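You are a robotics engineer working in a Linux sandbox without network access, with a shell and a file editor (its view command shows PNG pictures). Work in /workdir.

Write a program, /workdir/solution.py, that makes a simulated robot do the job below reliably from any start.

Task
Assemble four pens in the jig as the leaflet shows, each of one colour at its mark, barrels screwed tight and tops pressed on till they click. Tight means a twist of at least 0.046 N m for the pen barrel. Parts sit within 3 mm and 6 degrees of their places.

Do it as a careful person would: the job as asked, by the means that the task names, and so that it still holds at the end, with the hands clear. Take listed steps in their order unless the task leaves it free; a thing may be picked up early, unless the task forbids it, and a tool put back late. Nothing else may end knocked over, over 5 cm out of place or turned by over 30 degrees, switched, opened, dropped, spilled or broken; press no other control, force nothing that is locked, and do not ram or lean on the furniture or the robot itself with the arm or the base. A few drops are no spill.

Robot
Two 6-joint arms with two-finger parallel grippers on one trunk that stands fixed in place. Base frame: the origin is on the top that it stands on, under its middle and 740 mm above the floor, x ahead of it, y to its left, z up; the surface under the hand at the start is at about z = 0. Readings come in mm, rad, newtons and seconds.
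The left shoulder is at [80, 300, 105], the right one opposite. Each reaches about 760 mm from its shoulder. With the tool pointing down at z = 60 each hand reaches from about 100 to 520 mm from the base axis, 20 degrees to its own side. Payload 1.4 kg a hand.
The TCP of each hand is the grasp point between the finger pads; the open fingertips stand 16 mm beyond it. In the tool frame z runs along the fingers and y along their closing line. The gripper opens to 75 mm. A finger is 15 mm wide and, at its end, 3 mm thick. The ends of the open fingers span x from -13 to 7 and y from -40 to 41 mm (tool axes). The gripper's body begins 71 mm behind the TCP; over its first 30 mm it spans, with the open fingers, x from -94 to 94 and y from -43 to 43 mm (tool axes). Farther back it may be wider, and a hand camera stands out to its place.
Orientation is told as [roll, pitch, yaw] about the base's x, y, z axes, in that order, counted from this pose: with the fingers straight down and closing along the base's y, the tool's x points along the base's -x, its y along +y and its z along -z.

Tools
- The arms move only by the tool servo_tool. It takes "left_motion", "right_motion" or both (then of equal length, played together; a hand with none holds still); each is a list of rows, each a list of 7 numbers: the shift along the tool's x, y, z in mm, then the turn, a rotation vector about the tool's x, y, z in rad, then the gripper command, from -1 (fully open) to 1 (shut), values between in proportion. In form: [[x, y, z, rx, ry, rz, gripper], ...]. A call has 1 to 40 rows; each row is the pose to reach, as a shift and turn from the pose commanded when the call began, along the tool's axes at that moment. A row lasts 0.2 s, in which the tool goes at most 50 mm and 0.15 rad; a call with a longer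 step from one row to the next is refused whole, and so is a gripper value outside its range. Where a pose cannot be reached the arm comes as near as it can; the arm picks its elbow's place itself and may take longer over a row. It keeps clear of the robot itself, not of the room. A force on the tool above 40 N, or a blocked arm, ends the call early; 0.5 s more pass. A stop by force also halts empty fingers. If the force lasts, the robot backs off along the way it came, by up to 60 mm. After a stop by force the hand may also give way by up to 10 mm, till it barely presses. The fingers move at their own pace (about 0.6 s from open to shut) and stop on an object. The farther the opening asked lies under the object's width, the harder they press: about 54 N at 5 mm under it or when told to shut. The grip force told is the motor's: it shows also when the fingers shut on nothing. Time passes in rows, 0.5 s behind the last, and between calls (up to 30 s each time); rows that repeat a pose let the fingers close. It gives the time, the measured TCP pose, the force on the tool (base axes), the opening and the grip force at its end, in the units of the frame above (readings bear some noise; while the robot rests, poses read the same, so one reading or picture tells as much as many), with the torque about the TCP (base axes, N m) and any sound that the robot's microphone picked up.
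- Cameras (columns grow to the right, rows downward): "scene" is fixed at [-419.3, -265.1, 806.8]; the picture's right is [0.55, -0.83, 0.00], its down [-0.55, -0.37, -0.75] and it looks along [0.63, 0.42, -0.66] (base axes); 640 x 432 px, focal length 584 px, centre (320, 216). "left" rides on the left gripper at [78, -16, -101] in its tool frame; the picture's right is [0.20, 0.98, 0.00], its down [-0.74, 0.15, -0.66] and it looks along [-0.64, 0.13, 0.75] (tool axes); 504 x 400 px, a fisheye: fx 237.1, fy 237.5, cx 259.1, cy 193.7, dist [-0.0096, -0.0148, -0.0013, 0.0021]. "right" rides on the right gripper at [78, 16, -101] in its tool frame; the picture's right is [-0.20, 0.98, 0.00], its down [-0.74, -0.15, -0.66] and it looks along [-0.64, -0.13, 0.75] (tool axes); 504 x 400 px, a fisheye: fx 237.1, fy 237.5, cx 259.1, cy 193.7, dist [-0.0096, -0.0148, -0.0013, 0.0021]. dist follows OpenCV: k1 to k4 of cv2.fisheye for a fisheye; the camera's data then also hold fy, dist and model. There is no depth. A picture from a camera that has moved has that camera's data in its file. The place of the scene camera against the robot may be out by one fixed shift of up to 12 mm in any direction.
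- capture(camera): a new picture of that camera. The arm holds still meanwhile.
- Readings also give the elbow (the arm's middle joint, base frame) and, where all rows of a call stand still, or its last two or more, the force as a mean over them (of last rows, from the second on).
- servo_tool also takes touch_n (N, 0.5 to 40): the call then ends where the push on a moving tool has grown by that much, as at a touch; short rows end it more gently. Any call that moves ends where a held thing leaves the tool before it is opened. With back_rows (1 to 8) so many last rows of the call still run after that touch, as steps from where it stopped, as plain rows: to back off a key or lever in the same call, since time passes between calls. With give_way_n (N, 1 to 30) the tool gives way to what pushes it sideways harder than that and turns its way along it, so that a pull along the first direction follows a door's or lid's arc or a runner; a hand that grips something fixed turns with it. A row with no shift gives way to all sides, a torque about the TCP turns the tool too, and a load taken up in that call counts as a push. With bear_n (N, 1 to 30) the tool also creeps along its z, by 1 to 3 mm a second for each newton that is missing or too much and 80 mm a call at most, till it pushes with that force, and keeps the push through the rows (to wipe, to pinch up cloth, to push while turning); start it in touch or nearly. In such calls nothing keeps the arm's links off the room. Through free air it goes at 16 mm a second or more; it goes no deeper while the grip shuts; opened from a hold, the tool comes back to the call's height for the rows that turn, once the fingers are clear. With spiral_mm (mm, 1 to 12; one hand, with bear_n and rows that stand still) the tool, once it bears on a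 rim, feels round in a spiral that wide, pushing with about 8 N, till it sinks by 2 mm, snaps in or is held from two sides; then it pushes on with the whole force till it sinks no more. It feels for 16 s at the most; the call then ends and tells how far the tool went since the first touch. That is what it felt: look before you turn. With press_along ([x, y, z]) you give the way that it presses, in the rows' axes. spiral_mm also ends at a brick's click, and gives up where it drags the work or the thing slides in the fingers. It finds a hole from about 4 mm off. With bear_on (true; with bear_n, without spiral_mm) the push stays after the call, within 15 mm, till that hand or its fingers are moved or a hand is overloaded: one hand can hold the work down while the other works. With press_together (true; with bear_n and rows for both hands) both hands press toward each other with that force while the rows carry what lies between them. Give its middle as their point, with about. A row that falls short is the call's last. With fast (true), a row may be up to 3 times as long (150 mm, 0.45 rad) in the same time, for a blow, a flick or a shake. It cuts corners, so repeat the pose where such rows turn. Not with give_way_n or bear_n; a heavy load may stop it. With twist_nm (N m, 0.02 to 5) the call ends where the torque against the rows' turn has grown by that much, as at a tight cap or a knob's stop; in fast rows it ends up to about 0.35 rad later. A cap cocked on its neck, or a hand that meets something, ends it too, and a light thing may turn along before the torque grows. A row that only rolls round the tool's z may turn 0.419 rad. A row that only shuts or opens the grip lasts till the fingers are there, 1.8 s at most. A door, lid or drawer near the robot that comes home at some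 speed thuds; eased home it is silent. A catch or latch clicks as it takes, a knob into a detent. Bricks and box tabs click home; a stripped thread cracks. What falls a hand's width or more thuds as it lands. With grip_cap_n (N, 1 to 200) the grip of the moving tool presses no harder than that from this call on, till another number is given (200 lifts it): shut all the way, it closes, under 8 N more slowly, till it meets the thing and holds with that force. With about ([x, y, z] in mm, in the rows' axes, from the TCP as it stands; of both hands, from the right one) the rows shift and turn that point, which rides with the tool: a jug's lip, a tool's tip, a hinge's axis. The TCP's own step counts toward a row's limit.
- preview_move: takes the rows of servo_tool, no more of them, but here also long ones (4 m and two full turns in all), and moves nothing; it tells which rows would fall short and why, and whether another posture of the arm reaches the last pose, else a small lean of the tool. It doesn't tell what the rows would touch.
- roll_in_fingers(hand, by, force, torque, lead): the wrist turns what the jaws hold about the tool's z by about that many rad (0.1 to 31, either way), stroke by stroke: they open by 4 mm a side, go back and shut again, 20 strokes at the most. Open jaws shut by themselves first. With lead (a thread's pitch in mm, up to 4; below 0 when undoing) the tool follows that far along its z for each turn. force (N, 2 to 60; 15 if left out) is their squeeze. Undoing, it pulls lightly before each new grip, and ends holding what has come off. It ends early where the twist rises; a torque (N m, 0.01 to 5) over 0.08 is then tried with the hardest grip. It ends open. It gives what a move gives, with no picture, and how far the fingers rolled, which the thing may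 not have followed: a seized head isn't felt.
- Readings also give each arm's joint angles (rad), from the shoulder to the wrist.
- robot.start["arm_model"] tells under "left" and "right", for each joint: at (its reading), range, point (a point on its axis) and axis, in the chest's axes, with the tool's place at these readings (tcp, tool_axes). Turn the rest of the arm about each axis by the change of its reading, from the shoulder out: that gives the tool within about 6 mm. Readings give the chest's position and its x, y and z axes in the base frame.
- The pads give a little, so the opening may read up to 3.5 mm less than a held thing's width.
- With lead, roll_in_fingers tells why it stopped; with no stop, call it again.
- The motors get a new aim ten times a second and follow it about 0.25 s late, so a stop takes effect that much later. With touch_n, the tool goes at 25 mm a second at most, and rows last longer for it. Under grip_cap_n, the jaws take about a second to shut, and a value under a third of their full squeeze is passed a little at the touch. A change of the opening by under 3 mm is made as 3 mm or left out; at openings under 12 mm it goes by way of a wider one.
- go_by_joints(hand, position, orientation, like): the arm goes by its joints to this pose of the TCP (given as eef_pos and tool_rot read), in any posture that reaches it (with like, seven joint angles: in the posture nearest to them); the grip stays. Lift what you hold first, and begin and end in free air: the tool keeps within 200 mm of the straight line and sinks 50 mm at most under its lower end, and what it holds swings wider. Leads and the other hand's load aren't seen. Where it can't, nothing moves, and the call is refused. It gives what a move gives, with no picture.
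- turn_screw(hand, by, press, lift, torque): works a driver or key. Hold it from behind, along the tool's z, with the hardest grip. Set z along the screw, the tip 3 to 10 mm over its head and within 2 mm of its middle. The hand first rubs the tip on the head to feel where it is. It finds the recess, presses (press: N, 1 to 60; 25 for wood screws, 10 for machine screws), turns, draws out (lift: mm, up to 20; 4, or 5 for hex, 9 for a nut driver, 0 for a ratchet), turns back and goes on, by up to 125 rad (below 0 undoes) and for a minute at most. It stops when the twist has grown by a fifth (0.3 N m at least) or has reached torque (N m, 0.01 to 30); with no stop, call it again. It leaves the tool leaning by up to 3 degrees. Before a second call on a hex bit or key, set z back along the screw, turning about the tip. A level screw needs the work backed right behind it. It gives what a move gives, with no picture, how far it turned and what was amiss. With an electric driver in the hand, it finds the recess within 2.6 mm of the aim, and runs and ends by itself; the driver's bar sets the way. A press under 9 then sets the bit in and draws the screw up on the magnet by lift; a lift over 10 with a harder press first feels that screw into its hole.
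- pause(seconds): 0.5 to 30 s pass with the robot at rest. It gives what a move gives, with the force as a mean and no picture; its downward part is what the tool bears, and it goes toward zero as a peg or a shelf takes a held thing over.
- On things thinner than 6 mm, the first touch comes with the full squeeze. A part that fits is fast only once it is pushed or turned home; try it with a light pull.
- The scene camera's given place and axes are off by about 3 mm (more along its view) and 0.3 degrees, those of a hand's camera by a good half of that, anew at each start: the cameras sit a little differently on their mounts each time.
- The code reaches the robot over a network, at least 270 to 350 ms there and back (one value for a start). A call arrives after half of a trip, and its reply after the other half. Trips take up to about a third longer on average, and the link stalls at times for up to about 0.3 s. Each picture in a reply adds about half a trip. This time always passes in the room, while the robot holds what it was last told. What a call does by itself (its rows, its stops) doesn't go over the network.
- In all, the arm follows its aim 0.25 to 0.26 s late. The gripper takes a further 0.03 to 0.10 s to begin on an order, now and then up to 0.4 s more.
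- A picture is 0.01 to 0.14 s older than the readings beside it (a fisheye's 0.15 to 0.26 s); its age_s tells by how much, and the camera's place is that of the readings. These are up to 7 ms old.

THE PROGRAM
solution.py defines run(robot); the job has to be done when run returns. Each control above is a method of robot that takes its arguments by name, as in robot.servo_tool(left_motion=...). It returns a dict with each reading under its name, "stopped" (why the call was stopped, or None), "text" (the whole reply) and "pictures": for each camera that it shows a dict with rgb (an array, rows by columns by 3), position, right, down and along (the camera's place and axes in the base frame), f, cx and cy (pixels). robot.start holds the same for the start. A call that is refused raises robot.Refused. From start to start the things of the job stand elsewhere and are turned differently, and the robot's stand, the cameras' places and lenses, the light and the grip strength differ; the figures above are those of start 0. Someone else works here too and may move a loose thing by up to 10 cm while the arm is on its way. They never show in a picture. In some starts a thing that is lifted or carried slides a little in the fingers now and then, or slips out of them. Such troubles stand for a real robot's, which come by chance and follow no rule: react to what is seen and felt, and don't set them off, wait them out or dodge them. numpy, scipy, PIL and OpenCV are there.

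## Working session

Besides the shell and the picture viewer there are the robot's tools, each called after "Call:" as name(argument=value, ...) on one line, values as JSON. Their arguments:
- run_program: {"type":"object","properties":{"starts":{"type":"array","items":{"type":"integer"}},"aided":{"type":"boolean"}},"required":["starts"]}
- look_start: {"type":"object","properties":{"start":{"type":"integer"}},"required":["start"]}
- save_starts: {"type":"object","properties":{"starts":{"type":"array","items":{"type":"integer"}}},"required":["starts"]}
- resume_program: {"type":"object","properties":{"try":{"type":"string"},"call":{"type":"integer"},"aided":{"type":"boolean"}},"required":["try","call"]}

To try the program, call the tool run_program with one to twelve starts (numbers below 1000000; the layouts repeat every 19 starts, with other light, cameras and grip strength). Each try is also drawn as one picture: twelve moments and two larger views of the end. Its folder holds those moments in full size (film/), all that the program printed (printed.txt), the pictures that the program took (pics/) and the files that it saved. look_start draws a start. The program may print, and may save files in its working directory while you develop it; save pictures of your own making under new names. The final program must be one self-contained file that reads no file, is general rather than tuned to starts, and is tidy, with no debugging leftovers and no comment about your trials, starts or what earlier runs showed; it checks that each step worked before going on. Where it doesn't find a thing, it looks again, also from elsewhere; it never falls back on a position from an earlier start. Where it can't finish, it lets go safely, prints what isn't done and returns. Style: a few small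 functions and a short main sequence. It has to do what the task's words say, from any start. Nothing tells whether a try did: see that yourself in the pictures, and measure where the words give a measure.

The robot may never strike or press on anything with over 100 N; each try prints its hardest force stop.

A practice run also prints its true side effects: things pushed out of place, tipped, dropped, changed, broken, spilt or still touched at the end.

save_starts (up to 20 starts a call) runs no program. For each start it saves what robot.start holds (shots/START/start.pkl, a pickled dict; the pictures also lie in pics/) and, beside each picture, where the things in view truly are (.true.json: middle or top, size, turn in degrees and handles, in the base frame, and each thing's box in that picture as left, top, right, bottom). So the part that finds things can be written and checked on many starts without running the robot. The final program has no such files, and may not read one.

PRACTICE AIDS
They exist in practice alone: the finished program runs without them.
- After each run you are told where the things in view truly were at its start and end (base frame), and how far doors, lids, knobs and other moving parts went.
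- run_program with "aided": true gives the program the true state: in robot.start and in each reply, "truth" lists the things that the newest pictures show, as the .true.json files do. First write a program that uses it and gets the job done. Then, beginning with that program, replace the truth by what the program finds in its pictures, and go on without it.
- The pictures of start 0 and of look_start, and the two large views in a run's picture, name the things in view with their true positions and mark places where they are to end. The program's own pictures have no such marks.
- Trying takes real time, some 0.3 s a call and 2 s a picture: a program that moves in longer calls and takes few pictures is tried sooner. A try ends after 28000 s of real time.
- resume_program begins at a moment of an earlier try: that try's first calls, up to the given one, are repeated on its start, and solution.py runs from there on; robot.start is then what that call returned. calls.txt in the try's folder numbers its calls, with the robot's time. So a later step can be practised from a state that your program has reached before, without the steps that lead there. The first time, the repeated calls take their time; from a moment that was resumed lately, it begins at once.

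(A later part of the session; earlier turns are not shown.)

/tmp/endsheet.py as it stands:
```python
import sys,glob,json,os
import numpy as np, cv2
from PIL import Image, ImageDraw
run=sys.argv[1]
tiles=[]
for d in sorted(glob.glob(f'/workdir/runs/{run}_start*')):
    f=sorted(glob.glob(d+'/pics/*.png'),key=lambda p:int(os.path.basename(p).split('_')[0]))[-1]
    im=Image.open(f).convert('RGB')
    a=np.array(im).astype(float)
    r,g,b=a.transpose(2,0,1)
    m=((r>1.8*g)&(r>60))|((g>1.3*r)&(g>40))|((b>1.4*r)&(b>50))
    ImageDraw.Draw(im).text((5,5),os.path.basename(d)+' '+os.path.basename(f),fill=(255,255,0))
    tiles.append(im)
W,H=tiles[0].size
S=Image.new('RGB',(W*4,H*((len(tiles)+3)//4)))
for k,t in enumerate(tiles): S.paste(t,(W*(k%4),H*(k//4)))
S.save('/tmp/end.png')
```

Call:
run_program(starts=[624,625,626,627,628,629,630,54321,190871,402233,718281,905117])

```text
start 624: the program ran to its end; ended at 2574 s after 839 calls; force stops 0; side effects: none; picture: runs/046_start624/film.png
truly, at the start (base frame, mm): pen grip middle [355.0, 155.0, 33.0], turned -90.0 degrees; ink refill middle [304.0, 214.0, 52.0], turned -90.0 degrees; pen grip middle [255.0, 155.0, 33.0], turned -80.0 degrees; ink refill middle [404.0, 214.0, 52.0], turned -90.0 degrees; pen grip middle [405.0, 155.0, 33.0], turned -70.0 degrees; ink refill middle [254.0, 214.0, 52.0], turned -90.0 degrees; pen grip middle [305.0, 155.0, 33.0], turned -60.0 degrees; ink refill middle [354.0, 214.0, 52.0], turned -90.0 degrees; pen barrel middle [405.0, -210.0, 38.0], turned -90.0 degrees; pen top middle [255.0, -282.0, 42.0], turned -90.0 degrees; pen barrel middle [305.0, -210.0, 38.0], turned -90.0 degrees; pen top middle [355.0, -282.0, 42.0], turned -90.0 degrees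; pen barrel middle [355.0, -210.0, 38.0], turned -90.0 degrees; pen top middle [305.0, -282.0, 42.0], turned -90.0 degrees; pen barrel middle [255.0, -210.0, 38.0], turned -90.0 degrees; pen top middle [405.0, -282.0, 42.0], turned -90.0 degrees
truly, at the end (base frame, mm): pen grip middle [280.0, 54.0, 34.0], turned -90.0 degrees; pen grip middle [280.0, -2.0, 34.0], turned -90.0 degrees; pen grip middle [280.0, -58.0, 34.0], turned -89.0 degrees; pen grip middle [280.0, -114.0, 34.0], turned -90.0 degrees; pen barrel middle [280.0, 54.0, 91.0], turned -62.0 degrees; pen top middle [280.0, 52.0, 124.0], turned -91.0 degrees; pen barrel middle [280.0, -2.0, 91.0], turned -79.0 degrees; pen top middle [280.0, -4.0, 124.0], turned -91.0 degrees; pen barrel middle [280.0, -58.0, 91.0], turned -74.0 degrees; pen top middle [280.0, -60.0, 124.0], turned -91.0 degrees; pen barrel middle [280.0, -114.0, 91.0], turned -90.0 degrees; pen top middle [280.0, -116.0, 124.0], turned -91.0 degrees; large thumb nut middle [270.0, 380.0, 16.0], turned 90.0 degrees; large thumb nut middle [330.0, 380.0, 16.0], turned 90.0 degrees; leaflet middle [563.0, -144.0, 133.0], turned -92.0 degrees; clamp bar middle [460.0, 600.0, 22.0], turned -90.0 degrees
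All four pens are assembled.

start 625: the program ran to its end; ended at 2279 s after 752 calls; force stops 0; side effects: none; picture: runs/046_start625/film.png
truly, at the start (base frame, mm): pen grip middle [355.0, 155.0, 33.0], turned -90.0 degrees; ink refill middle [304.0, 214.0, 52.0], turned -90.0 degrees; pen grip middle [255.0, 155.0, 33.0], turned -80.0 degrees; ink refill middle [404.0, 214.0, 52.0], turned -90.0 degrees; pen grip middle [405.0, 155.0, 33.0], turned -70.0 degrees; ink refill middle [254.0, 214.0, 52.0], turned -90.0 degrees; pen grip middle [305.0, 155.0, 33.0], turned -60.0 degrees; ink refill middle [354.0, 214.0, 52.0], turned -90.0 degrees; pen barrel middle [405.0, -210.0, 38.0], turned -90.0 degrees; pen top middle [255.0, -282.0, 42.0], turned -90.0 degrees; pen barrel middle [305.0, -210.0, 38.0], turned -90.0 degrees; pen top middle [355.0, -282.0, 42.0], turned -90.0 degrees; pen barrel middle [355.0, -210.0, 38.0], turned -90.0 degrees; pen top middle [305.0, -282.0, 42.0], turned -90.0 degrees; pen barrel middle [255.0, -210.0, 38.0], turned -90.0 degrees; pen top middle [405.0, -282.0, 42.0], turned -90.0 degrees
truly, at the end (base frame, mm): pen grip middle [280.0, 54.0, 34.0], turned -90.0 degrees; pen grip middle [280.0, -2.0, 34.0], turned -90.0 degrees; pen grip middle [280.0, -58.0, 34.0], turned -90.0 degrees; pen grip middle [280.0, -114.0, 34.0], turned -89.0 degrees; pen barrel middle [280.0, 54.0, 91.0], turned -73.0 degrees; pen top middle [280.0, 52.0, 124.0], turned -91.0 degrees; pen barrel middle [280.0, -2.0, 91.0], turned -86.0 degrees; pen top middle [280.0, -4.0, 124.0], turned -91.0 degrees; pen barrel middle [280.0, -58.0, 91.0], turned -94.0 degrees; pen top middle [280.0, -60.0, 124.0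], turned -91.0 degrees; pen barrel middle [280.0, -114.0, 91.0], turned -89.0 degrees; pen top middle [280.0, -116.0, 124.0], turned -91.0 degrees; large thumb nut middle [270.0, 380.0, 16.0], turned 90.0 degrees; large thumb nut middle [330.0, 380.0, 16.0], turned 90.0 degrees; leaflet middle [597.0, 65.0, 133.0], turned -86.0 degrees; clamp bar middle [460.0, 600.0, 22.0], turned -90.0 degrees
All four pens are assembled.

start 626: the program ran to its end; ended at 2339 s after 776 calls; force stops 0; side effects: none; picture: runs/046_start626/film.png
truly, at the start (base frame, mm): pen grip middle [305.0, 205.0, 33.0], turned -90.0 degrees; ink refill middle [254.0, 264.0, 52.0], turned -90.0 degrees; pen grip middle [205.0, 205.0, 33.0], turned -80.0 degrees; ink refill middle [354.0, 264.0, 52.0], turned -90.0 degrees; pen grip middle [355.0, 205.0, 33.0], turned -70.0 degrees; ink refill middle [204.0, 264.0, 52.0], turned -90.0 degrees; pen grip middle [255.0, 205.0, 33.0], turned -60.0 degrees; ink refill middle [304.0, 264.0, 52.0], turned -90.0 degrees; pen barrel middle [355.0, -160.0, 38.0], turned -90.0 degrees; pen top middle [205.0, -232.0, 42.0], turned -90.0 degrees; pen barrel middle [255.0, -160.0, 38.0], turned -90.0 degrees; pen top middle [305.0, -232.0, 42.0], turned -90.0 degrees; pen barrel middle [305.0, -160.0, 38.0], turned -90.0 degrees; pen top middle [255.0, -232.0, 42.0], turned -90.0 degrees; pen barrel middle [205.0, -160.0, 38.0], turned -90.0 degrees; pen top middle [355.0, -232.0, 42.0], turned -90.0 degrees
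truly, at the end (base frame, mm): pen grip middle [230.0, 104.0, 34.0], turned -89.0 degrees; pen grip middle [230.0, 48.0, 34.0], turned -30.0 degrees; pen grip middle [230.0, -8.0, 34.0], turned -91.0 degrees; pen grip middle [230.0, -64.0, 34.0], turned -91.0 degrees; pen barrel middle [230.0, 104.0, 91.0], turned -53.0 degrees; pen top middle [230.0, 102.0, 124.0], turned -90.0 degrees; pen barrel middle [230.0, 48.0, 91.0], turned -54.0 degrees; pen top middle [230.0, 46.0, 124.0], turned -91.0 degrees; pen barrel middle [230.0, -8.0, 91.0], turned -63.0 degrees; pen top middle [231.0, -10.0, 124.0], turned -90.0 degrees; pen barrel middle [230.0, -64.0, 91.0], turned -81.0 degrees; pen top middle [230.0, -67.0, 124.0], turned -90.0 degrees; large thumb nut middle [280.0, 430.0, 16.0], turned 90.0 degrees; large thumb nut middle [220.0, 430.0, 16.0], turned 90.0 degrees; leaflet middle [562.0, -34.0, 133.0], turned -90.0 degrees; clamp bar middle [410.0, 650.0, 22.0], turned -90.0 degrees
All four pens are assembled.

start 627: the program ran to its end; ended at 2359 s after 763 calls; force stops 0; side effects: none; picture: runs/046_start627/film.png
truly, at the start (base frame, mm): pen grip middle [305.0, 205.0, 33.0], turned -90.0 degrees; ink refill middle [254.0, 264.0, 52.0], turned -90.0 degrees; pen grip middle [205.0, 205.0, 33.0], turned -80.0 degrees; ink refill middle [354.0, 264.0, 52.0], turned -90.0 degrees; pen grip middle [355.0, 205.0, 33.0], turned -70.0 degrees; ink refill middle [204.0, 264.0, 52.0], turned -90.0 degrees; pen grip middle [255.0, 205.0, 33.0], turned -60.0 degrees; ink refill middle [304.0, 264.0, 52.0], turned -90.0 degrees; pen barrel middle [355.0, -160.0, 38.0], turned -90.0 degrees; pen top middle [205.0, -232.0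, 42.0], turned -90.0 degrees; pen barrel middle [255.0, -160.0, 38.0], turned -90.0 degrees; pen top middle [305.0, -232.0, 42.0], turned -90.0 degrees; pen barrel middle [305.0, -160.0, 38.0], turned -90.0 degrees; pen top middle [255.0, -232.0, 42.0], turned -90.0 degrees; pen barrel middle [205.0, -160.0, 38.0], turned -90.0 degrees; pen top middle [355.0, -232.0, 42.0], turned -90.0 degrees
truly, at the end (base frame, mm): pen grip middle [230.0, 104.0, 34.0], turned -91.0 degrees; pen grip middle [230.0, 48.0, 34.0], turned -30.0 degrees; pen grip middle [230.0, -8.0, 34.0], turned -90.0 degrees; pen grip middle [230.0, -64.0, 34.0], turned -88.0 degrees; pen barrel middle [230.0, 104.0, 91.0], turned -56.0 degrees; pen top middle [230.0, 102.0, 124.0], turned -90.0 degrees; pen barrel middle [230.0, 48.0, 91.0], turned -58.0 degrees; pen top middle [230.0, 46.0, 124.0], turned -91.0 degrees; pen barrel middle [230.0, -8.0, 91.0], turned -82.0 degrees; pen top middle [231.0, -10.0, 124.0], turned -90.0 degrees; pen barrel middle [230.0, -64.0, 91.0], turned -77.0 degrees; pen top middle [230.0, -66.0, 124.0], turned -90.0 degrees; large thumb nut middle [220.0, 430.0, 16.0], turned 90.0 degrees; large thumb nut middle [280.0, 430.0, 16.0], turned 90.0 degrees; leaflet middle [544.0, -29.0, 133.0], turned -99.0 degrees; clamp bar middle [410.0, 650.0, 22.0], turned -90.0 degrees
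All four pens are assembled.

start 628: the program ran to its end; ended at 2330 s after 753 calls; force stops 0; side effects: none; picture: runs/046_start628/film.png
truly, at the start (base frame, mm): pen grip middle [305.0, 205.0, 33.0], turned -90.0 degrees; ink refill middle [254.0, 264.0, 52.0], turned -90.0 degrees; pen grip middle [205.0, 205.0, 33.0], turned -80.0 degrees; ink refill middle [354.0, 264.0, 52.0], turned -90.0 degrees; pen grip middle [355.0, 205.0, 33.0], turned -70.0 degrees; ink refill middle [204.0, 264.0, 52.0], turned -90.0 degrees; pen grip middle [255.0, 205.0, 33.0], turned -60.0 degrees; ink refill middle [304.0, 264.0, 52.0], turned -90.0 degrees; pen barrel middle [355.0, -160.0, 38.0], turned -90.0 degrees; pen top middle [205.0, -232.0, 42.0], turned -90.0 degrees; pen barrel middle [255.0, -160.0, 38.0], turned -90.0 degrees; pen top middle [305.0, -232.0, 42.0], turned -90.0 degrees; pen barrel middle [305.0, -160.0, 38.0], turned -90.0 degrees; pen top middle [255.0, -232.0, 42.0], turned -90.0 degrees; pen barrel middle [205.0, -160.0, 38.0], turned -90.0 degrees; pen top middle [355.0, -232.0, 42.0], turned -90.0 degrees
truly, at the end (base frame, mm): pen grip middle [230.0, 104.0, 34.0], turned -150.0 degrees; pen grip middle [230.0, 48.0, 34.0], turned -30.0 degrees; pen grip middle [230.0, -8.0, 34.0], turned -90.0 degrees; pen grip middle [230.0, -64.0, 34.0], turned -90.0 degrees; pen barrel middle [230.0, 104.0, 91.0], turned -52.0 degrees; pen top middle [230.0, 102.0, 124.0], turned -91.0 degrees; pen barrel middle [230.0, 48.0, 91.0], turned -73.0 degrees; pen top middle [230.0, 46.0, 124.0], turned -90.0 degrees; pen barrel middle [230.0, -8.0, 91.0], turned -82.0 degrees; pen top middle [230.0, -10.0, 124.0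], turned -90.0 degrees; pen barrel middle [230.0, -64.0, 91.0], turned -82.0 degrees; pen top middle [230.0, -66.0, 124.0], turned -90.0 degrees; large thumb nut middle [220.0, 430.0, 16.0], turned 90.0 degrees; large thumb nut middle [280.0, 430.0, 16.0], turned 90.0 degrees; leaflet middle [564.0, 79.0, 133.0], turned -91.0 degrees; clamp bar middle [410.0, 650.0, 22.0], turned -90.0 degrees
All four pens are assembled.

start 629: the program ran to its end; ended at 2304 s after 767 calls; force stops 0; side effects: none; picture: runs/046_start629/film.png
truly, at the start (base frame, mm): pen grip middle [355.0, 155.0, 33.0], turned -90.0 degrees; ink refill middle [304.0, 214.0, 52.0], turned -90.0 degrees; pen grip middle [255.0, 155.0, 33.0], turned -80.0 degrees; ink refill middle [404.0, 214.0, 52.0], turned -90.0 degrees; pen grip middle [405.0, 155.0, 33.0], turned -70.0 degrees; ink refill middle [254.0, 214.0, 52.0], turned -90.0 degrees; pen grip middle [305.0, 155.0, 33.0], turned -60.0 degrees; ink refill middle [354.0, 214.0, 52.0], turned -90.0 degrees; pen barrel middle [405.0, -210.0, 38.0], turned -90.0 degrees; pen top middle [255.0, -282.0, 42.0], turned -90.0 degrees; pen barrel middle [305.0, -210.0, 38.0], turned -90.0 degrees; pen top middle [355.0, -282.0, 42.0], turned -90.0 degrees; pen barrel middle [355.0, -210.0, 38.0], turned -90.0 degrees; pen top middle [305.0, -282.0, 42.0], turned -90.0 degrees; pen barrel middle [255.0, -210.0, 38.0], turned -90.0 degrees; pen top middle [405.0, -282.0, 42.0], turned -90.0 degrees
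truly, at the end (base frame, mm): pen grip middle [280.0, 54.0, 34.0], turned -90.0 degrees; pen grip middle [280.0, -2.0, 34.0], turned -90.0 degrees; pen grip middle [280.0, -58.0, 34.0], turned -90.0 degrees; pen grip middle [280.0, -114.0, 34.0], turned -87.0 degrees; pen barrel middle [280.0, 54.0, 91.0], turned -74.0 degrees; pen top middle [280.0, 51.0, 124.0], turned -90.0 degrees; pen barrel middle [280.0, -2.0, 91.0], turned -78.0 degrees; pen top middle [280.0, -4.0, 124.0], turned -91.0 degrees; pen barrel middle [280.0, -58.0, 91.0], turned -89.0 degrees; pen top middle [280.0, -60.0, 124.0], turned -91.0 degrees; pen barrel middle [280.0, -114.0, 91.0], turned -89.0 degrees; pen top middle [280.0, -116.0, 124.0], turned -90.0 degrees; large thumb nut middle [270.0, 380.0, 16.0], turned 90.0 degrees; large thumb nut middle [330.0, 380.0, 16.0], turned 90.0 degrees; leaflet middle [587.0, -91.0, 133.0], turned -100.0 degrees; clamp bar middle [460.0, 600.0, 22.0], turned -90.0 degrees
All four pens are assembled.

start 630: the program ran to its end; ended at 2563 s after 813 calls; force stops 0; side effects: none; picture: runs/046_start630/film.png
truly, at the start (base frame, mm): pen grip middle [255.0, 205.0, 33.0], turned -90.0 degrees; pen grip middle [155.0, 205.0, 33.0], turned -80.0 degrees; ink refill middle [304.0, 264.0, 52.0], turned -90.0 degrees; pen grip middle [305.0, 205.0, 33.0], turned -70.0 degrees; pen grip middle [205.0, 205.0, 33.0], turned -60.0 degrees; ink refill middle [254.0, 264.0, 52.0], turned -90.0 degrees; pen barrel middle [305.0, -160.0, 38.0], turned -90.0 degrees; pen top middle [155.0, -232.0, 42.0], turned -90.0 degrees; pen barrel middle [205.0, -160.0, 38.0], turned -90.0 degrees; pen top middle [255.0, -232.0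, 42.0], turned -90.0 degrees; pen barrel middle [255.0, -160.0, 38.0], turned -90.0 degrees; pen top middle [205.0, -232.0, 42.0], turned -90.0 degrees; pen barrel middle [155.0, -160.0, 38.0], turned -90.0 degrees; pen top middle [305.0, -232.0, 42.0], turned -90.0 degrees; large thumb nut middle [230.0, 430.0, 16.0], turned 90.0 degrees; leaflet middle [491.0, -51.0, 133.0], turned -87.0 degrees
truly, at the end (base frame, mm): pen grip middle [180.0, 104.0, 34.0], turned -89.0 degrees; pen grip middle [180.0, 48.0, 34.0], turned -30.0 degrees; pen grip middle [180.0, -8.0, 34.0], turned -88.0 degrees; pen grip middle [180.0, -64.0, 34.0], turned -29.0 degrees; pen barrel middle [180.0, 104.0, 91.0], turned -65.0 degrees; pen top middle [180.0, 102.0, 124.0], turned -90.0 degrees; pen barrel middle [180.0, 48.0, 91.0], turned -61.0 degrees; pen top middle [180.0, 46.0, 124.0], turned -90.0 degrees; pen barrel middle [180.0, -8.0, 91.0], turned -66.0 degrees; pen top middle [180.0, -10.0, 124.0], turned -91.0 degrees; pen barrel middle [180.0, -64.0, 91.0], turned -58.0 degrees; pen top middle [180.0, -66.0, 124.0], turned -91.0 degrees; large thumb nut middle [230.0, 430.0, 16.0], turned 90.0 degrees; leaflet middle [491.0, -51.0, 133.0], turned -87.0 degrees; clamp bar middle [360.0, 650.0, 22.0], turned -90.0 degrees
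All four pens are assembled.

start 54321: the program ran to its end; ended at 2388 s after 790 calls; force stops 0; side effects: none; picture: runs/046_start54321/film.png
truly, at the start (base frame, mm): pen grip middle [305.0, 205.0, 33.0], turned -90.0 degrees; ink refill middle [254.0, 264.0, 52.0], turned -90.0 degrees; ink refill middle [354.0, 264.0, 52.0], turned -90.0 degrees; pen grip middle [355.0, 205.0, 33.0], turned -70.0 degrees; ink refill middle [204.0, 264.0, 52.0], turned -90.0 degrees; pen grip middle [255.0, 205.0, 33.0], turned -60.0 degrees; ink refill middle [304.0, 264.0, 52.0], turned -90.0 degrees; pen barrel middle [355.0, -160.0, 38.0], turned -90.0 degrees; pen barrel middle [255.0, -160.0, 38.0], turned -90.0 degrees; pen top middle [305.0, -232.0, 42.0], turned -90.0 degrees; pen barrel middle [305.0, -160.0, 38.0], turned -90.0 degrees; pen top middle [255.0, -232.0, 42.0], turned -90.0 degrees; pen barrel middle [205.0, -160.0, 38.0], turned -90.0 degrees; pen top middle [355.0, -232.0, 42.0], turned -90.0 degrees; large thumb nut middle [280.0, 430.0, 16.0], turned 90.0 degrees; large thumb nut middle [220.0, 430.0, 16.0], turned 90.0 degrees
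truly, at the end (base frame, mm): pen grip middle [230.0, 104.0, 34.0], turned -90.0 degrees; pen grip middle [230.0, 48.0, 34.0], turned -30.0 degrees; pen grip middle [230.0, -8.0, 34.0], turned -90.0 degrees; pen grip middle [230.0, -64.0, 34.0], turned -90.0 degrees; pen barrel middle [230.0, 104.0, 91.0], turned -65.0 degrees; pen top middle [230.0, 102.0, 124.0], turned -91.0 degrees; pen barrel middle [230.0, 48.0, 91.0], turned -69.0 degrees; pen top middle [230.0, 46.0, 124.0], turned -90.0 degrees; pen barrel middle [230.0, -8.0, 91.0], turned -64.0 degrees; pen top middle [230.0, -10.0, 124.0], turned -91.0 degrees; pen barrel middle [230.0, -64.0, 91.0], turned -77.0 degrees; pen top middle [230.0, -66.0, 124.0], turned -91.0 degrees; large thumb nut middle [220.0, 430.0, 16.0], turned 90.0 degrees; large thumb nut middle [280.0, 430.0, 16.0], turned 90.0 degrees; leaflet middle [544.0, -29.0, 133.0], turned -99.0 degrees; clamp bar middle [410.0, 650.0, 22.0], turned -90.0 degrees
All four pens are assembled.

start 190871: the program ran to its end; ended at 2447 s after 772 calls; force stops 0; side effects: none; picture: runs/046_start190871/film.png
truly, at the start (base frame, mm): pen grip middle [355.0, 155.0, 33.0], turned -90.0 degrees; ink refill middle [304.0, 214.0, 52.0], turned -90.0 degrees; pen grip middle [255.0, 155.0, 33.0], turned -80.0 degrees; ink refill middle [404.0, 214.0, 52.0], turned -90.0 degrees; pen grip middle [405.0, 155.0, 33.0], turned -70.0 degrees; ink refill middle [254.0, 214.0, 52.0], turned -90.0 degrees; pen grip middle [305.0, 155.0, 33.0], turned -60.0 degrees; ink refill middle [354.0, 214.0, 52.0], turned -90.0 degrees; pen barrel middle [405.0, -210.0, 38.0], turned -90.0 degrees; pen top middle [255.0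, -282.0, 42.0], turned -90.0 degrees; pen barrel middle [305.0, -210.0, 38.0], turned -90.0 degrees; pen top middle [355.0, -282.0, 42.0], turned -90.0 degrees; pen barrel middle [355.0, -210.0, 38.0], turned -90.0 degrees; pen top middle [305.0, -282.0, 42.0], turned -90.0 degrees; pen barrel middle [255.0, -210.0, 38.0], turned -90.0 degrees; pen top middle [405.0, -282.0, 42.0], turned -90.0 degrees
truly, at the end (base frame, mm): pen grip middle [280.0, 54.0, 34.0], turned -150.0 degrees; pen grip middle [280.0, -2.0, 34.0], turned -90.0 degrees; pen grip middle [280.0, -58.0, 34.0], turned -88.0 degrees; pen grip middle [280.0, -114.0, 34.0], turned -88.0 degrees; pen barrel middle [280.0, 54.0, 91.0], turned -60.0 degrees; pen top middle [280.0, 52.0, 124.0], turned -90.0 degrees; pen barrel middle [280.0, -2.0, 91.0], turned -76.0 degrees; pen top middle [280.0, -4.0, 124.0], turned -91.0 degrees; pen barrel middle [280.0, -58.0, 91.0], turned -89.0 degrees; pen top middle [280.0, -60.0, 124.0], turned -91.0 degrees; pen barrel middle [280.0, -114.0, 91.0], turned -99.0 degrees; pen top middle [280.0, -116.0, 124.0], turned -90.0 degrees; large thumb nut middle [270.0, 380.0, 16.0], turned 90.0 degrees; large thumb nut middle [330.0, 380.0, 16.0], turned 90.0 degrees; leaflet middle [563.0, -144.0, 133.0], turned -92.0 degrees; clamp bar middle [460.0, 600.0, 22.0], turned -90.0 degrees
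All four pens are assembled.

start 402233: the program ran to its end; ended at 2427 s after 773 calls; force stops 0; side effects: none; picture: runs/046_start402233/film.png
truly, at the start (base frame, mm): pen grip middle [255.0, 205.0, 33.0], turned -90.0 degrees; ink refill middle [204.0, 264.0, 52.0], turned -90.0 degrees; ink refill middle [304.0, 264.0, 52.0], turned -90.0 degrees; pen grip middle [305.0, 205.0, 33.0], turned -70.0 degrees; ink refill middle [254.0, 264.0, 52.0], turned -90.0 degrees; pen barrel middle [305.0, -160.0, 38.0], turned -90.0 degrees; pen top middle [155.0, -232.0, 42.0], turned -90.0 degrees; pen barrel middle [205.0, -160.0, 38.0], turned -90.0 degrees; pen top middle [255.0, -232.0, 42.0], turned -90.0 degrees; pen barrel middle [255.0, -160.0, 38.0], turned -90.0 degrees; pen barrel middle [155.0, -160.0, 38.0], turned -90.0 degrees; pen top middle [305.0, -232.0, 42.0], turned -90.0 degrees; large thumb nut middle [230.0, 430.0, 16.0], turned 90.0 degrees; leaflet middle [491.0, -51.0, 133.0], turned -87.0 degrees; large thumb nut middle [170.0, 430.0, 16.0], turned 90.0 degrees; clamp bar middle [360.0, 650.0, 22.0], turned -90.0 degrees
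truly, at the end (base frame, mm): pen grip middle [180.0, 104.0, 34.0], turned -91.0 degrees; pen grip middle [180.0, 48.0, 34.0], turned -29.0 degrees; pen grip middle [180.0, -8.0, 34.0], turned -90.0 degrees; pen grip middle [180.0, -64.0, 34.0], turned -30.0 degrees; pen barrel middle [180.0, 104.0, 91.0], turned -47.0 degrees; pen top middle [180.0, 102.0, 124.0], turned -89.0 degrees; pen barrel middle [180.0, 48.0, 91.0], turned -69.0 degrees; pen top middle [180.0, 46.0, 124.0], turned -91.0 degrees; pen barrel middle [180.0, -8.0, 91.0], turned -53.0 degrees; pen top middle [180.0, -10.0, 124.0], turned -90.0 degrees; pen barrel middle [180.0, -64.0, 91.0], turned -76.0 degrees; pen top middle [180.0, -66.0, 124.0], turned -91.0 degrees; large thumb nut middle [230.0, 430.0, 16.0], turned 90.0 degrees; large thumb nut middle [170.0, 430.0, 16.0], turned 90.0 degrees; leaflet middle [491.0, -51.0, 133.0], turned -87.0 degrees; clamp bar middle [360.0, 650.0, 22.0], turned -90.0 degrees
All four pens are assembled.

start 718281: the program ran to its end; ended at 2632 s after 871 calls; force stops 0; side effects: none; picture: runs/046_start718281/film.png
truly, at the start (base frame, mm): pen grip middle [355.0, 155.0, 33.0], turned -90.0 degrees; ink refill middle [304.0, 214.0, 52.0], turned -90.0 degrees; pen grip middle [255.0, 155.0, 33.0], turned -80.0 degrees; ink refill middle [404.0, 214.0, 52.0], turned -90.0 degrees; pen grip middle [405.0, 155.0, 33.0], turned -70.0 degrees; ink refill middle [254.0, 214.0, 52.0], turned -90.0 degrees; pen grip middle [305.0, 155.0, 33.0], turned -60.0 degrees; ink refill middle [354.0, 214.0, 52.0], turned -90.0 degrees; pen barrel middle [405.0, -210.0, 38.0], turned -90.0 degrees; pen top middle [255.0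, -282.0, 42.0], turned -90.0 degrees; pen barrel middle [305.0, -210.0, 38.0], turned -90.0 degrees; pen top middle [355.0, -282.0, 42.0], turned -90.0 degrees; pen barrel middle [355.0, -210.0, 38.0], turned -90.0 degrees; pen top middle [305.0, -282.0, 42.0], turned -90.0 degrees; pen barrel middle [255.0, -210.0, 38.0], turned -90.0 degrees; pen top middle [405.0, -282.0, 42.0], turned -90.0 degrees
truly, at the end (base frame, mm): pen grip middle [280.0, 54.0, 34.0], turned -150.0 degrees; pen grip middle [280.0, -2.0, 34.0], turned -90.0 degrees; pen grip middle [280.0, -58.0, 34.0], turned -90.0 degrees; pen grip middle [280.0, -114.0, 34.0], turned -89.0 degrees; pen barrel middle [280.0, 53.0, 91.0], turned -81.0 degrees; pen top middle [280.0, 51.0, 124.0], turned -91.0 degrees; pen barrel middle [280.0, -2.0, 91.0], turned -85.0 degrees; pen top middle [280.0, -4.0, 124.0], turned -90.0 degrees; pen barrel middle [280.0, -58.0, 91.0], turned -83.0 degrees; pen top middle [280.0, -60.0, 124.0], turned -91.0 degrees; pen barrel middle [280.0, -114.0, 91.0], turned -100.0 degrees; pen top middle [280.0, -116.0, 124.0], turned -89.0 degrees; large thumb nut middle [270.0, 380.0, 16.0], turned 90.0 degrees; large thumb nut middle [330.0, 380.0, 16.0], turned 90.0 degrees; leaflet middle [573.0, -60.0, 133.0], turned -100.0 degrees; clamp bar middle [460.0, 600.0, 22.0], turned -90.0 degrees
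black top: it is not where it was seen
black top: found again; which way its clip points is not known
All four pens are assembled.

start 905117: the program ran to its end; ended at 2395 s after 786 calls; force stops 0; side effects: none; picture: runs/046_start905117/film.png
truly, at the start (base frame, mm): pen grip middle [305.0, 205.0, 33.0], turned -90.0 degrees; ink refill middle [254.0, 264.0, 52.0], turned -90.0 degrees; pen grip middle [205.0, 205.0, 33.0], turned -80.0 degrees; ink refill middle [354.0, 264.0, 52.0], turned -90.0 degrees; pen grip middle [355.0, 205.0, 33.0], turned -70.0 degrees; ink refill middle [204.0, 264.0, 52.0], turned -90.0 degrees; pen grip middle [255.0, 205.0, 33.0], turned -60.0 degrees; ink refill middle [304.0, 264.0, 52.0], turned -90.0 degrees; pen barrel middle [355.0, -160.0, 38.0], turned -90.0 degrees; pen top middle [205.0, -232.0, 42.0], turned -90.0 degrees; pen barrel middle [255.0, -160.0, 38.0], turned -90.0 degrees; pen top middle [305.0, -232.0, 42.0], turned -90.0 degrees; pen barrel middle [305.0, -160.0, 38.0], turned -90.0 degrees; pen top middle [255.0, -232.0, 42.0], turned -90.0 degrees; pen barrel middle [205.0, -160.0, 38.0], turned -90.0 degrees; pen top middle [355.0, -232.0, 42.0], turned -90.0 degrees
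truly, at the end (base frame, mm): pen grip middle [230.0, 104.0, 34.0], turned -90.0 degrees; pen grip middle [230.0, 48.0, 34.0], turned -30.0 degrees; pen grip middle [230.0, -8.0, 34.0], turned -90.0 degrees; pen grip middle [230.0, -64.0, 34.0], turned -88.0 degrees; pen barrel middle [230.0, 104.0, 91.0], turned -63.0 degrees; pen top middle [230.0, 102.0, 124.0], turned -91.0 degrees; pen barrel middle [230.0, 48.0, 91.0], turned -76.0 degrees; pen top middle [230.0, 46.0, 124.0], turned -91.0 degrees; pen barrel middle [230.0, -8.0, 91.0], turned -78.0 degrees; pen top middle [230.0, -10.0, 124.0], turned -91.0 degrees; pen barrel middle [230.0, -64.0, 91.0], turned -67.0 degrees; pen top middle [230.0, -66.0, 124.0], turned -91.0 degrees; large thumb nut middle [220.0, 430.0, 16.0], turned 90.0 degrees; large thumb nut middle [280.0, 430.0, 16.0], turned 90.0 degrees; leaflet middle [529.0, -8.0, 133.0], turned -92.0 degrees; clamp bar middle [410.0, 650.0, 22.0], turned -90.0 degrees
All four pens are assembled.
```

```bash
cd /workdir/dev && python3 /tmp/endsheet.py 046; cd /workdir/runs; ls 046_start718281/pics | grep png | tail -44 | tr '\n' ' '; python3 - <<'E'
from PIL import Image, ImageDraw
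import glob,os
fs=[f for f in sorted(glob.glob('046_start718281/pics/*_right.png'))][-26:-6]
W,H=400,317
sheet=Image.new('RGB',(W*5,H*4))
for i,f in enumerate(fs):
    im=Image.open(f).convert('RGB').resize((W,H))
    ImageDraw.Draw(im).text((4,4),os.path.basename(f),fill=(255,255,0))
    sheet.paste(im,((i%5)*W,(i//5)*H))
sheet.save('/tmp/s718.png')
E
```

```text
821_left.png 823_right.png 824_left.png 826_right.png 827_left.png 829_right.png 830_left.png 832_right.png 833_left.png 835_right.png 836_left.png 843_right.png 844_left.png 848_right.png 850_right.png 856_right.png 858_right.png 860_right.png 865_right.png 867_right.png 869_right.png 871_right.png 873_right.png 875_right.png 877_right.png 879_right.png 888_right.png 889_left.png 893_right.png 894_left.png 907_right.png 908_left.png 912_right.png 913_left.png 915_right.png 916_left.png 918_right.png 919_left.png 921_right.png 922_left.png 924_right.png 925_left.png 934_right.png 935_left.png 
```

View /tmp/end.png

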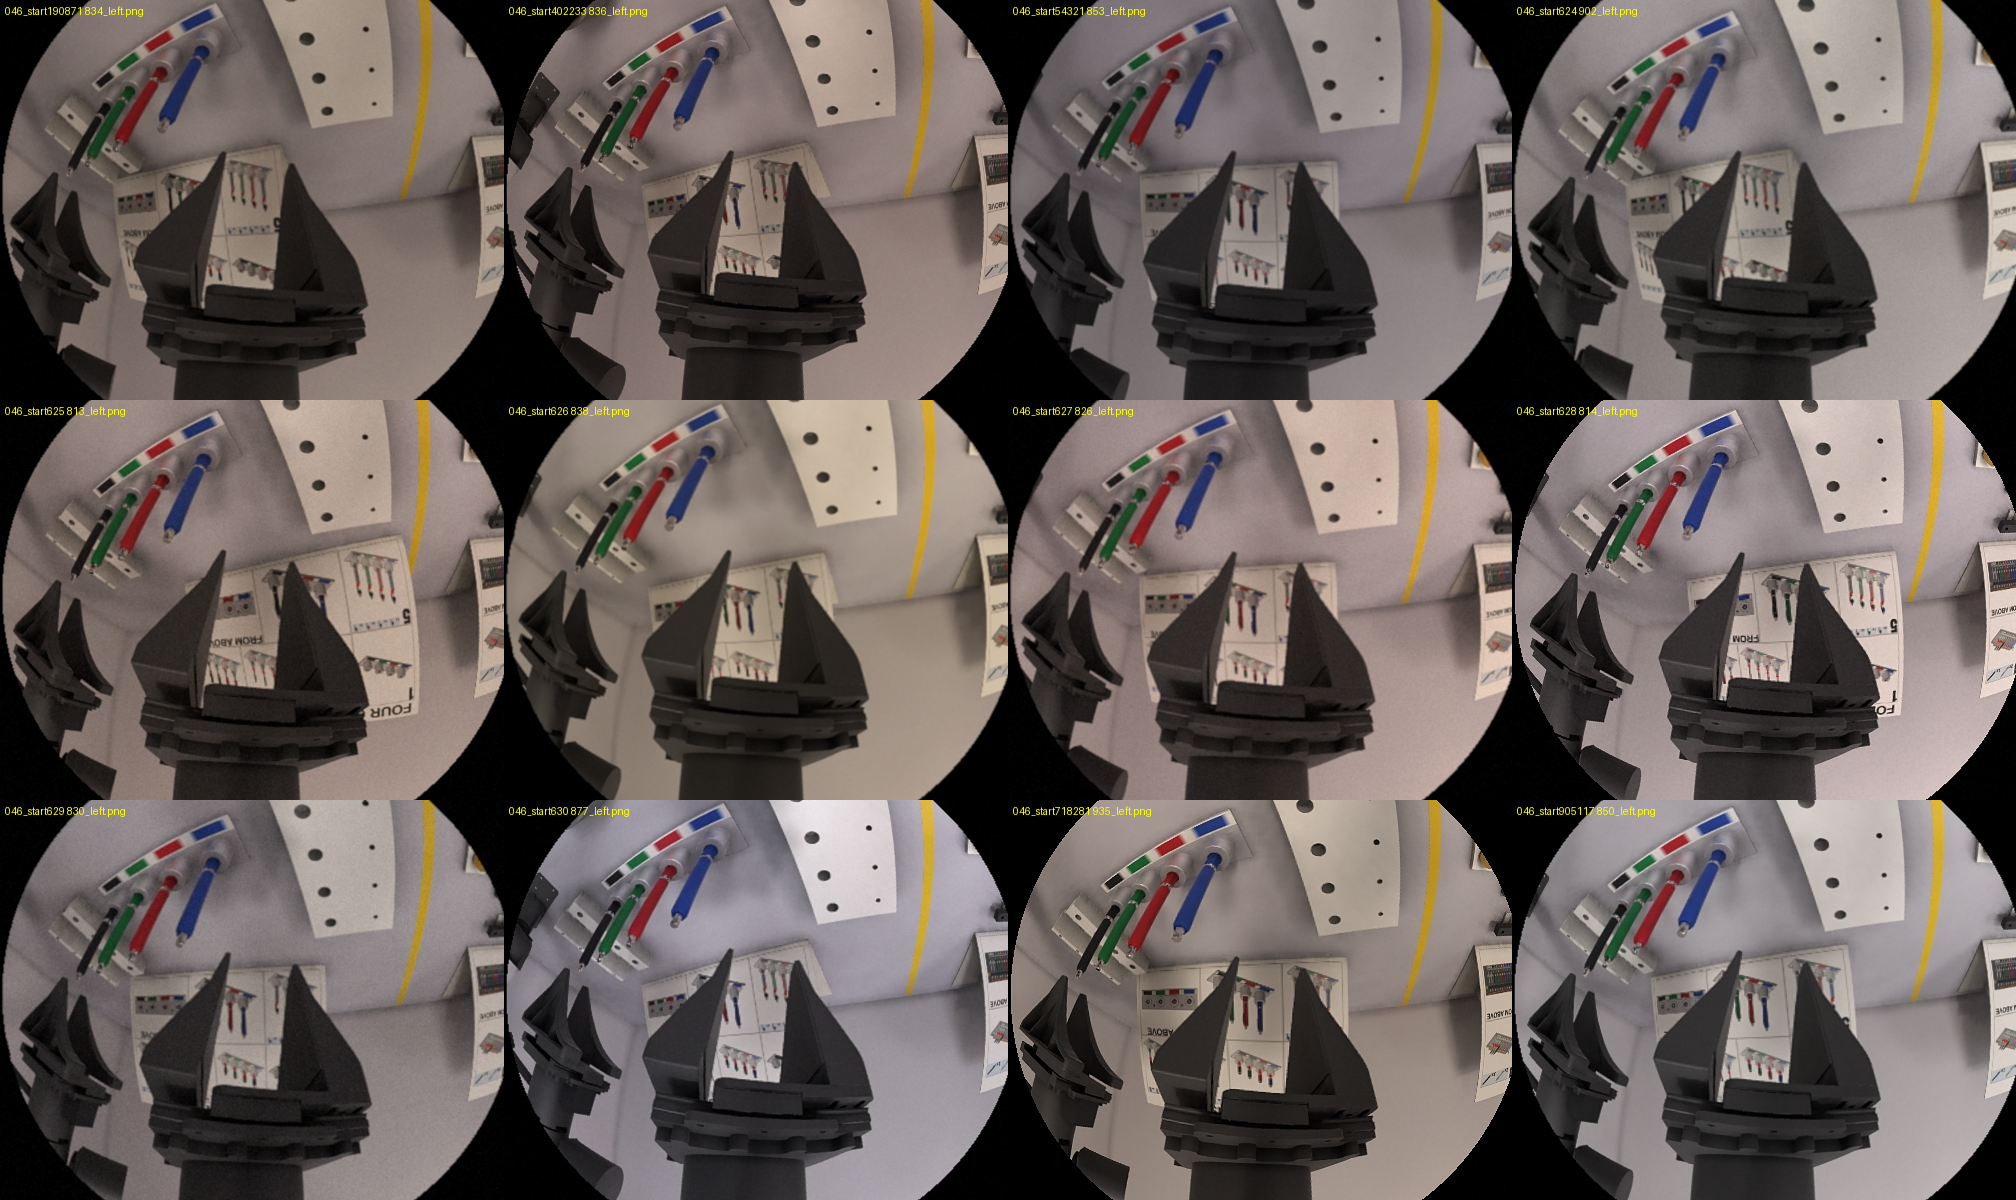

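View /tmp/s718.png

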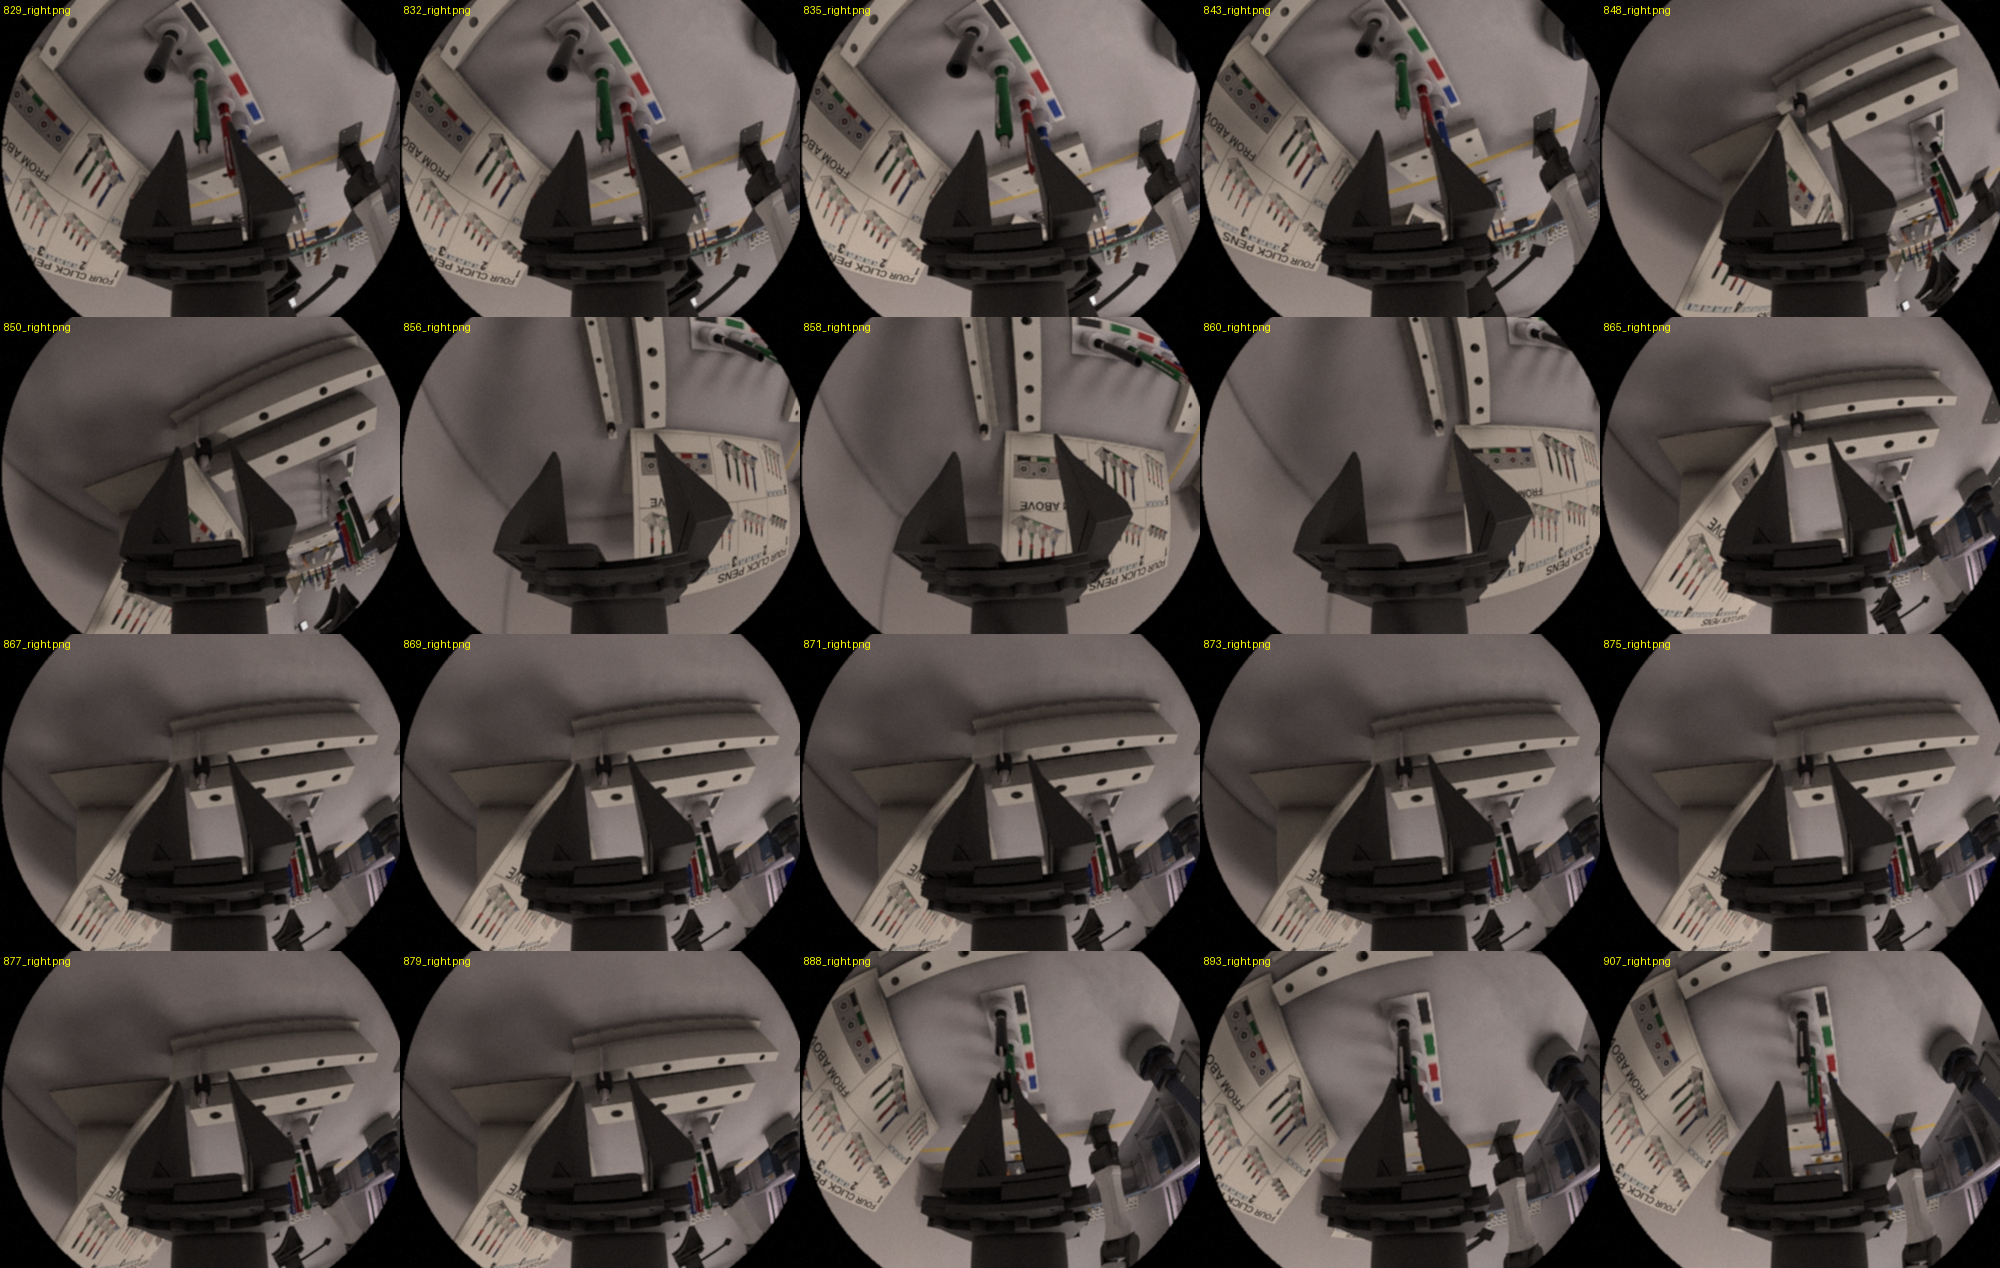

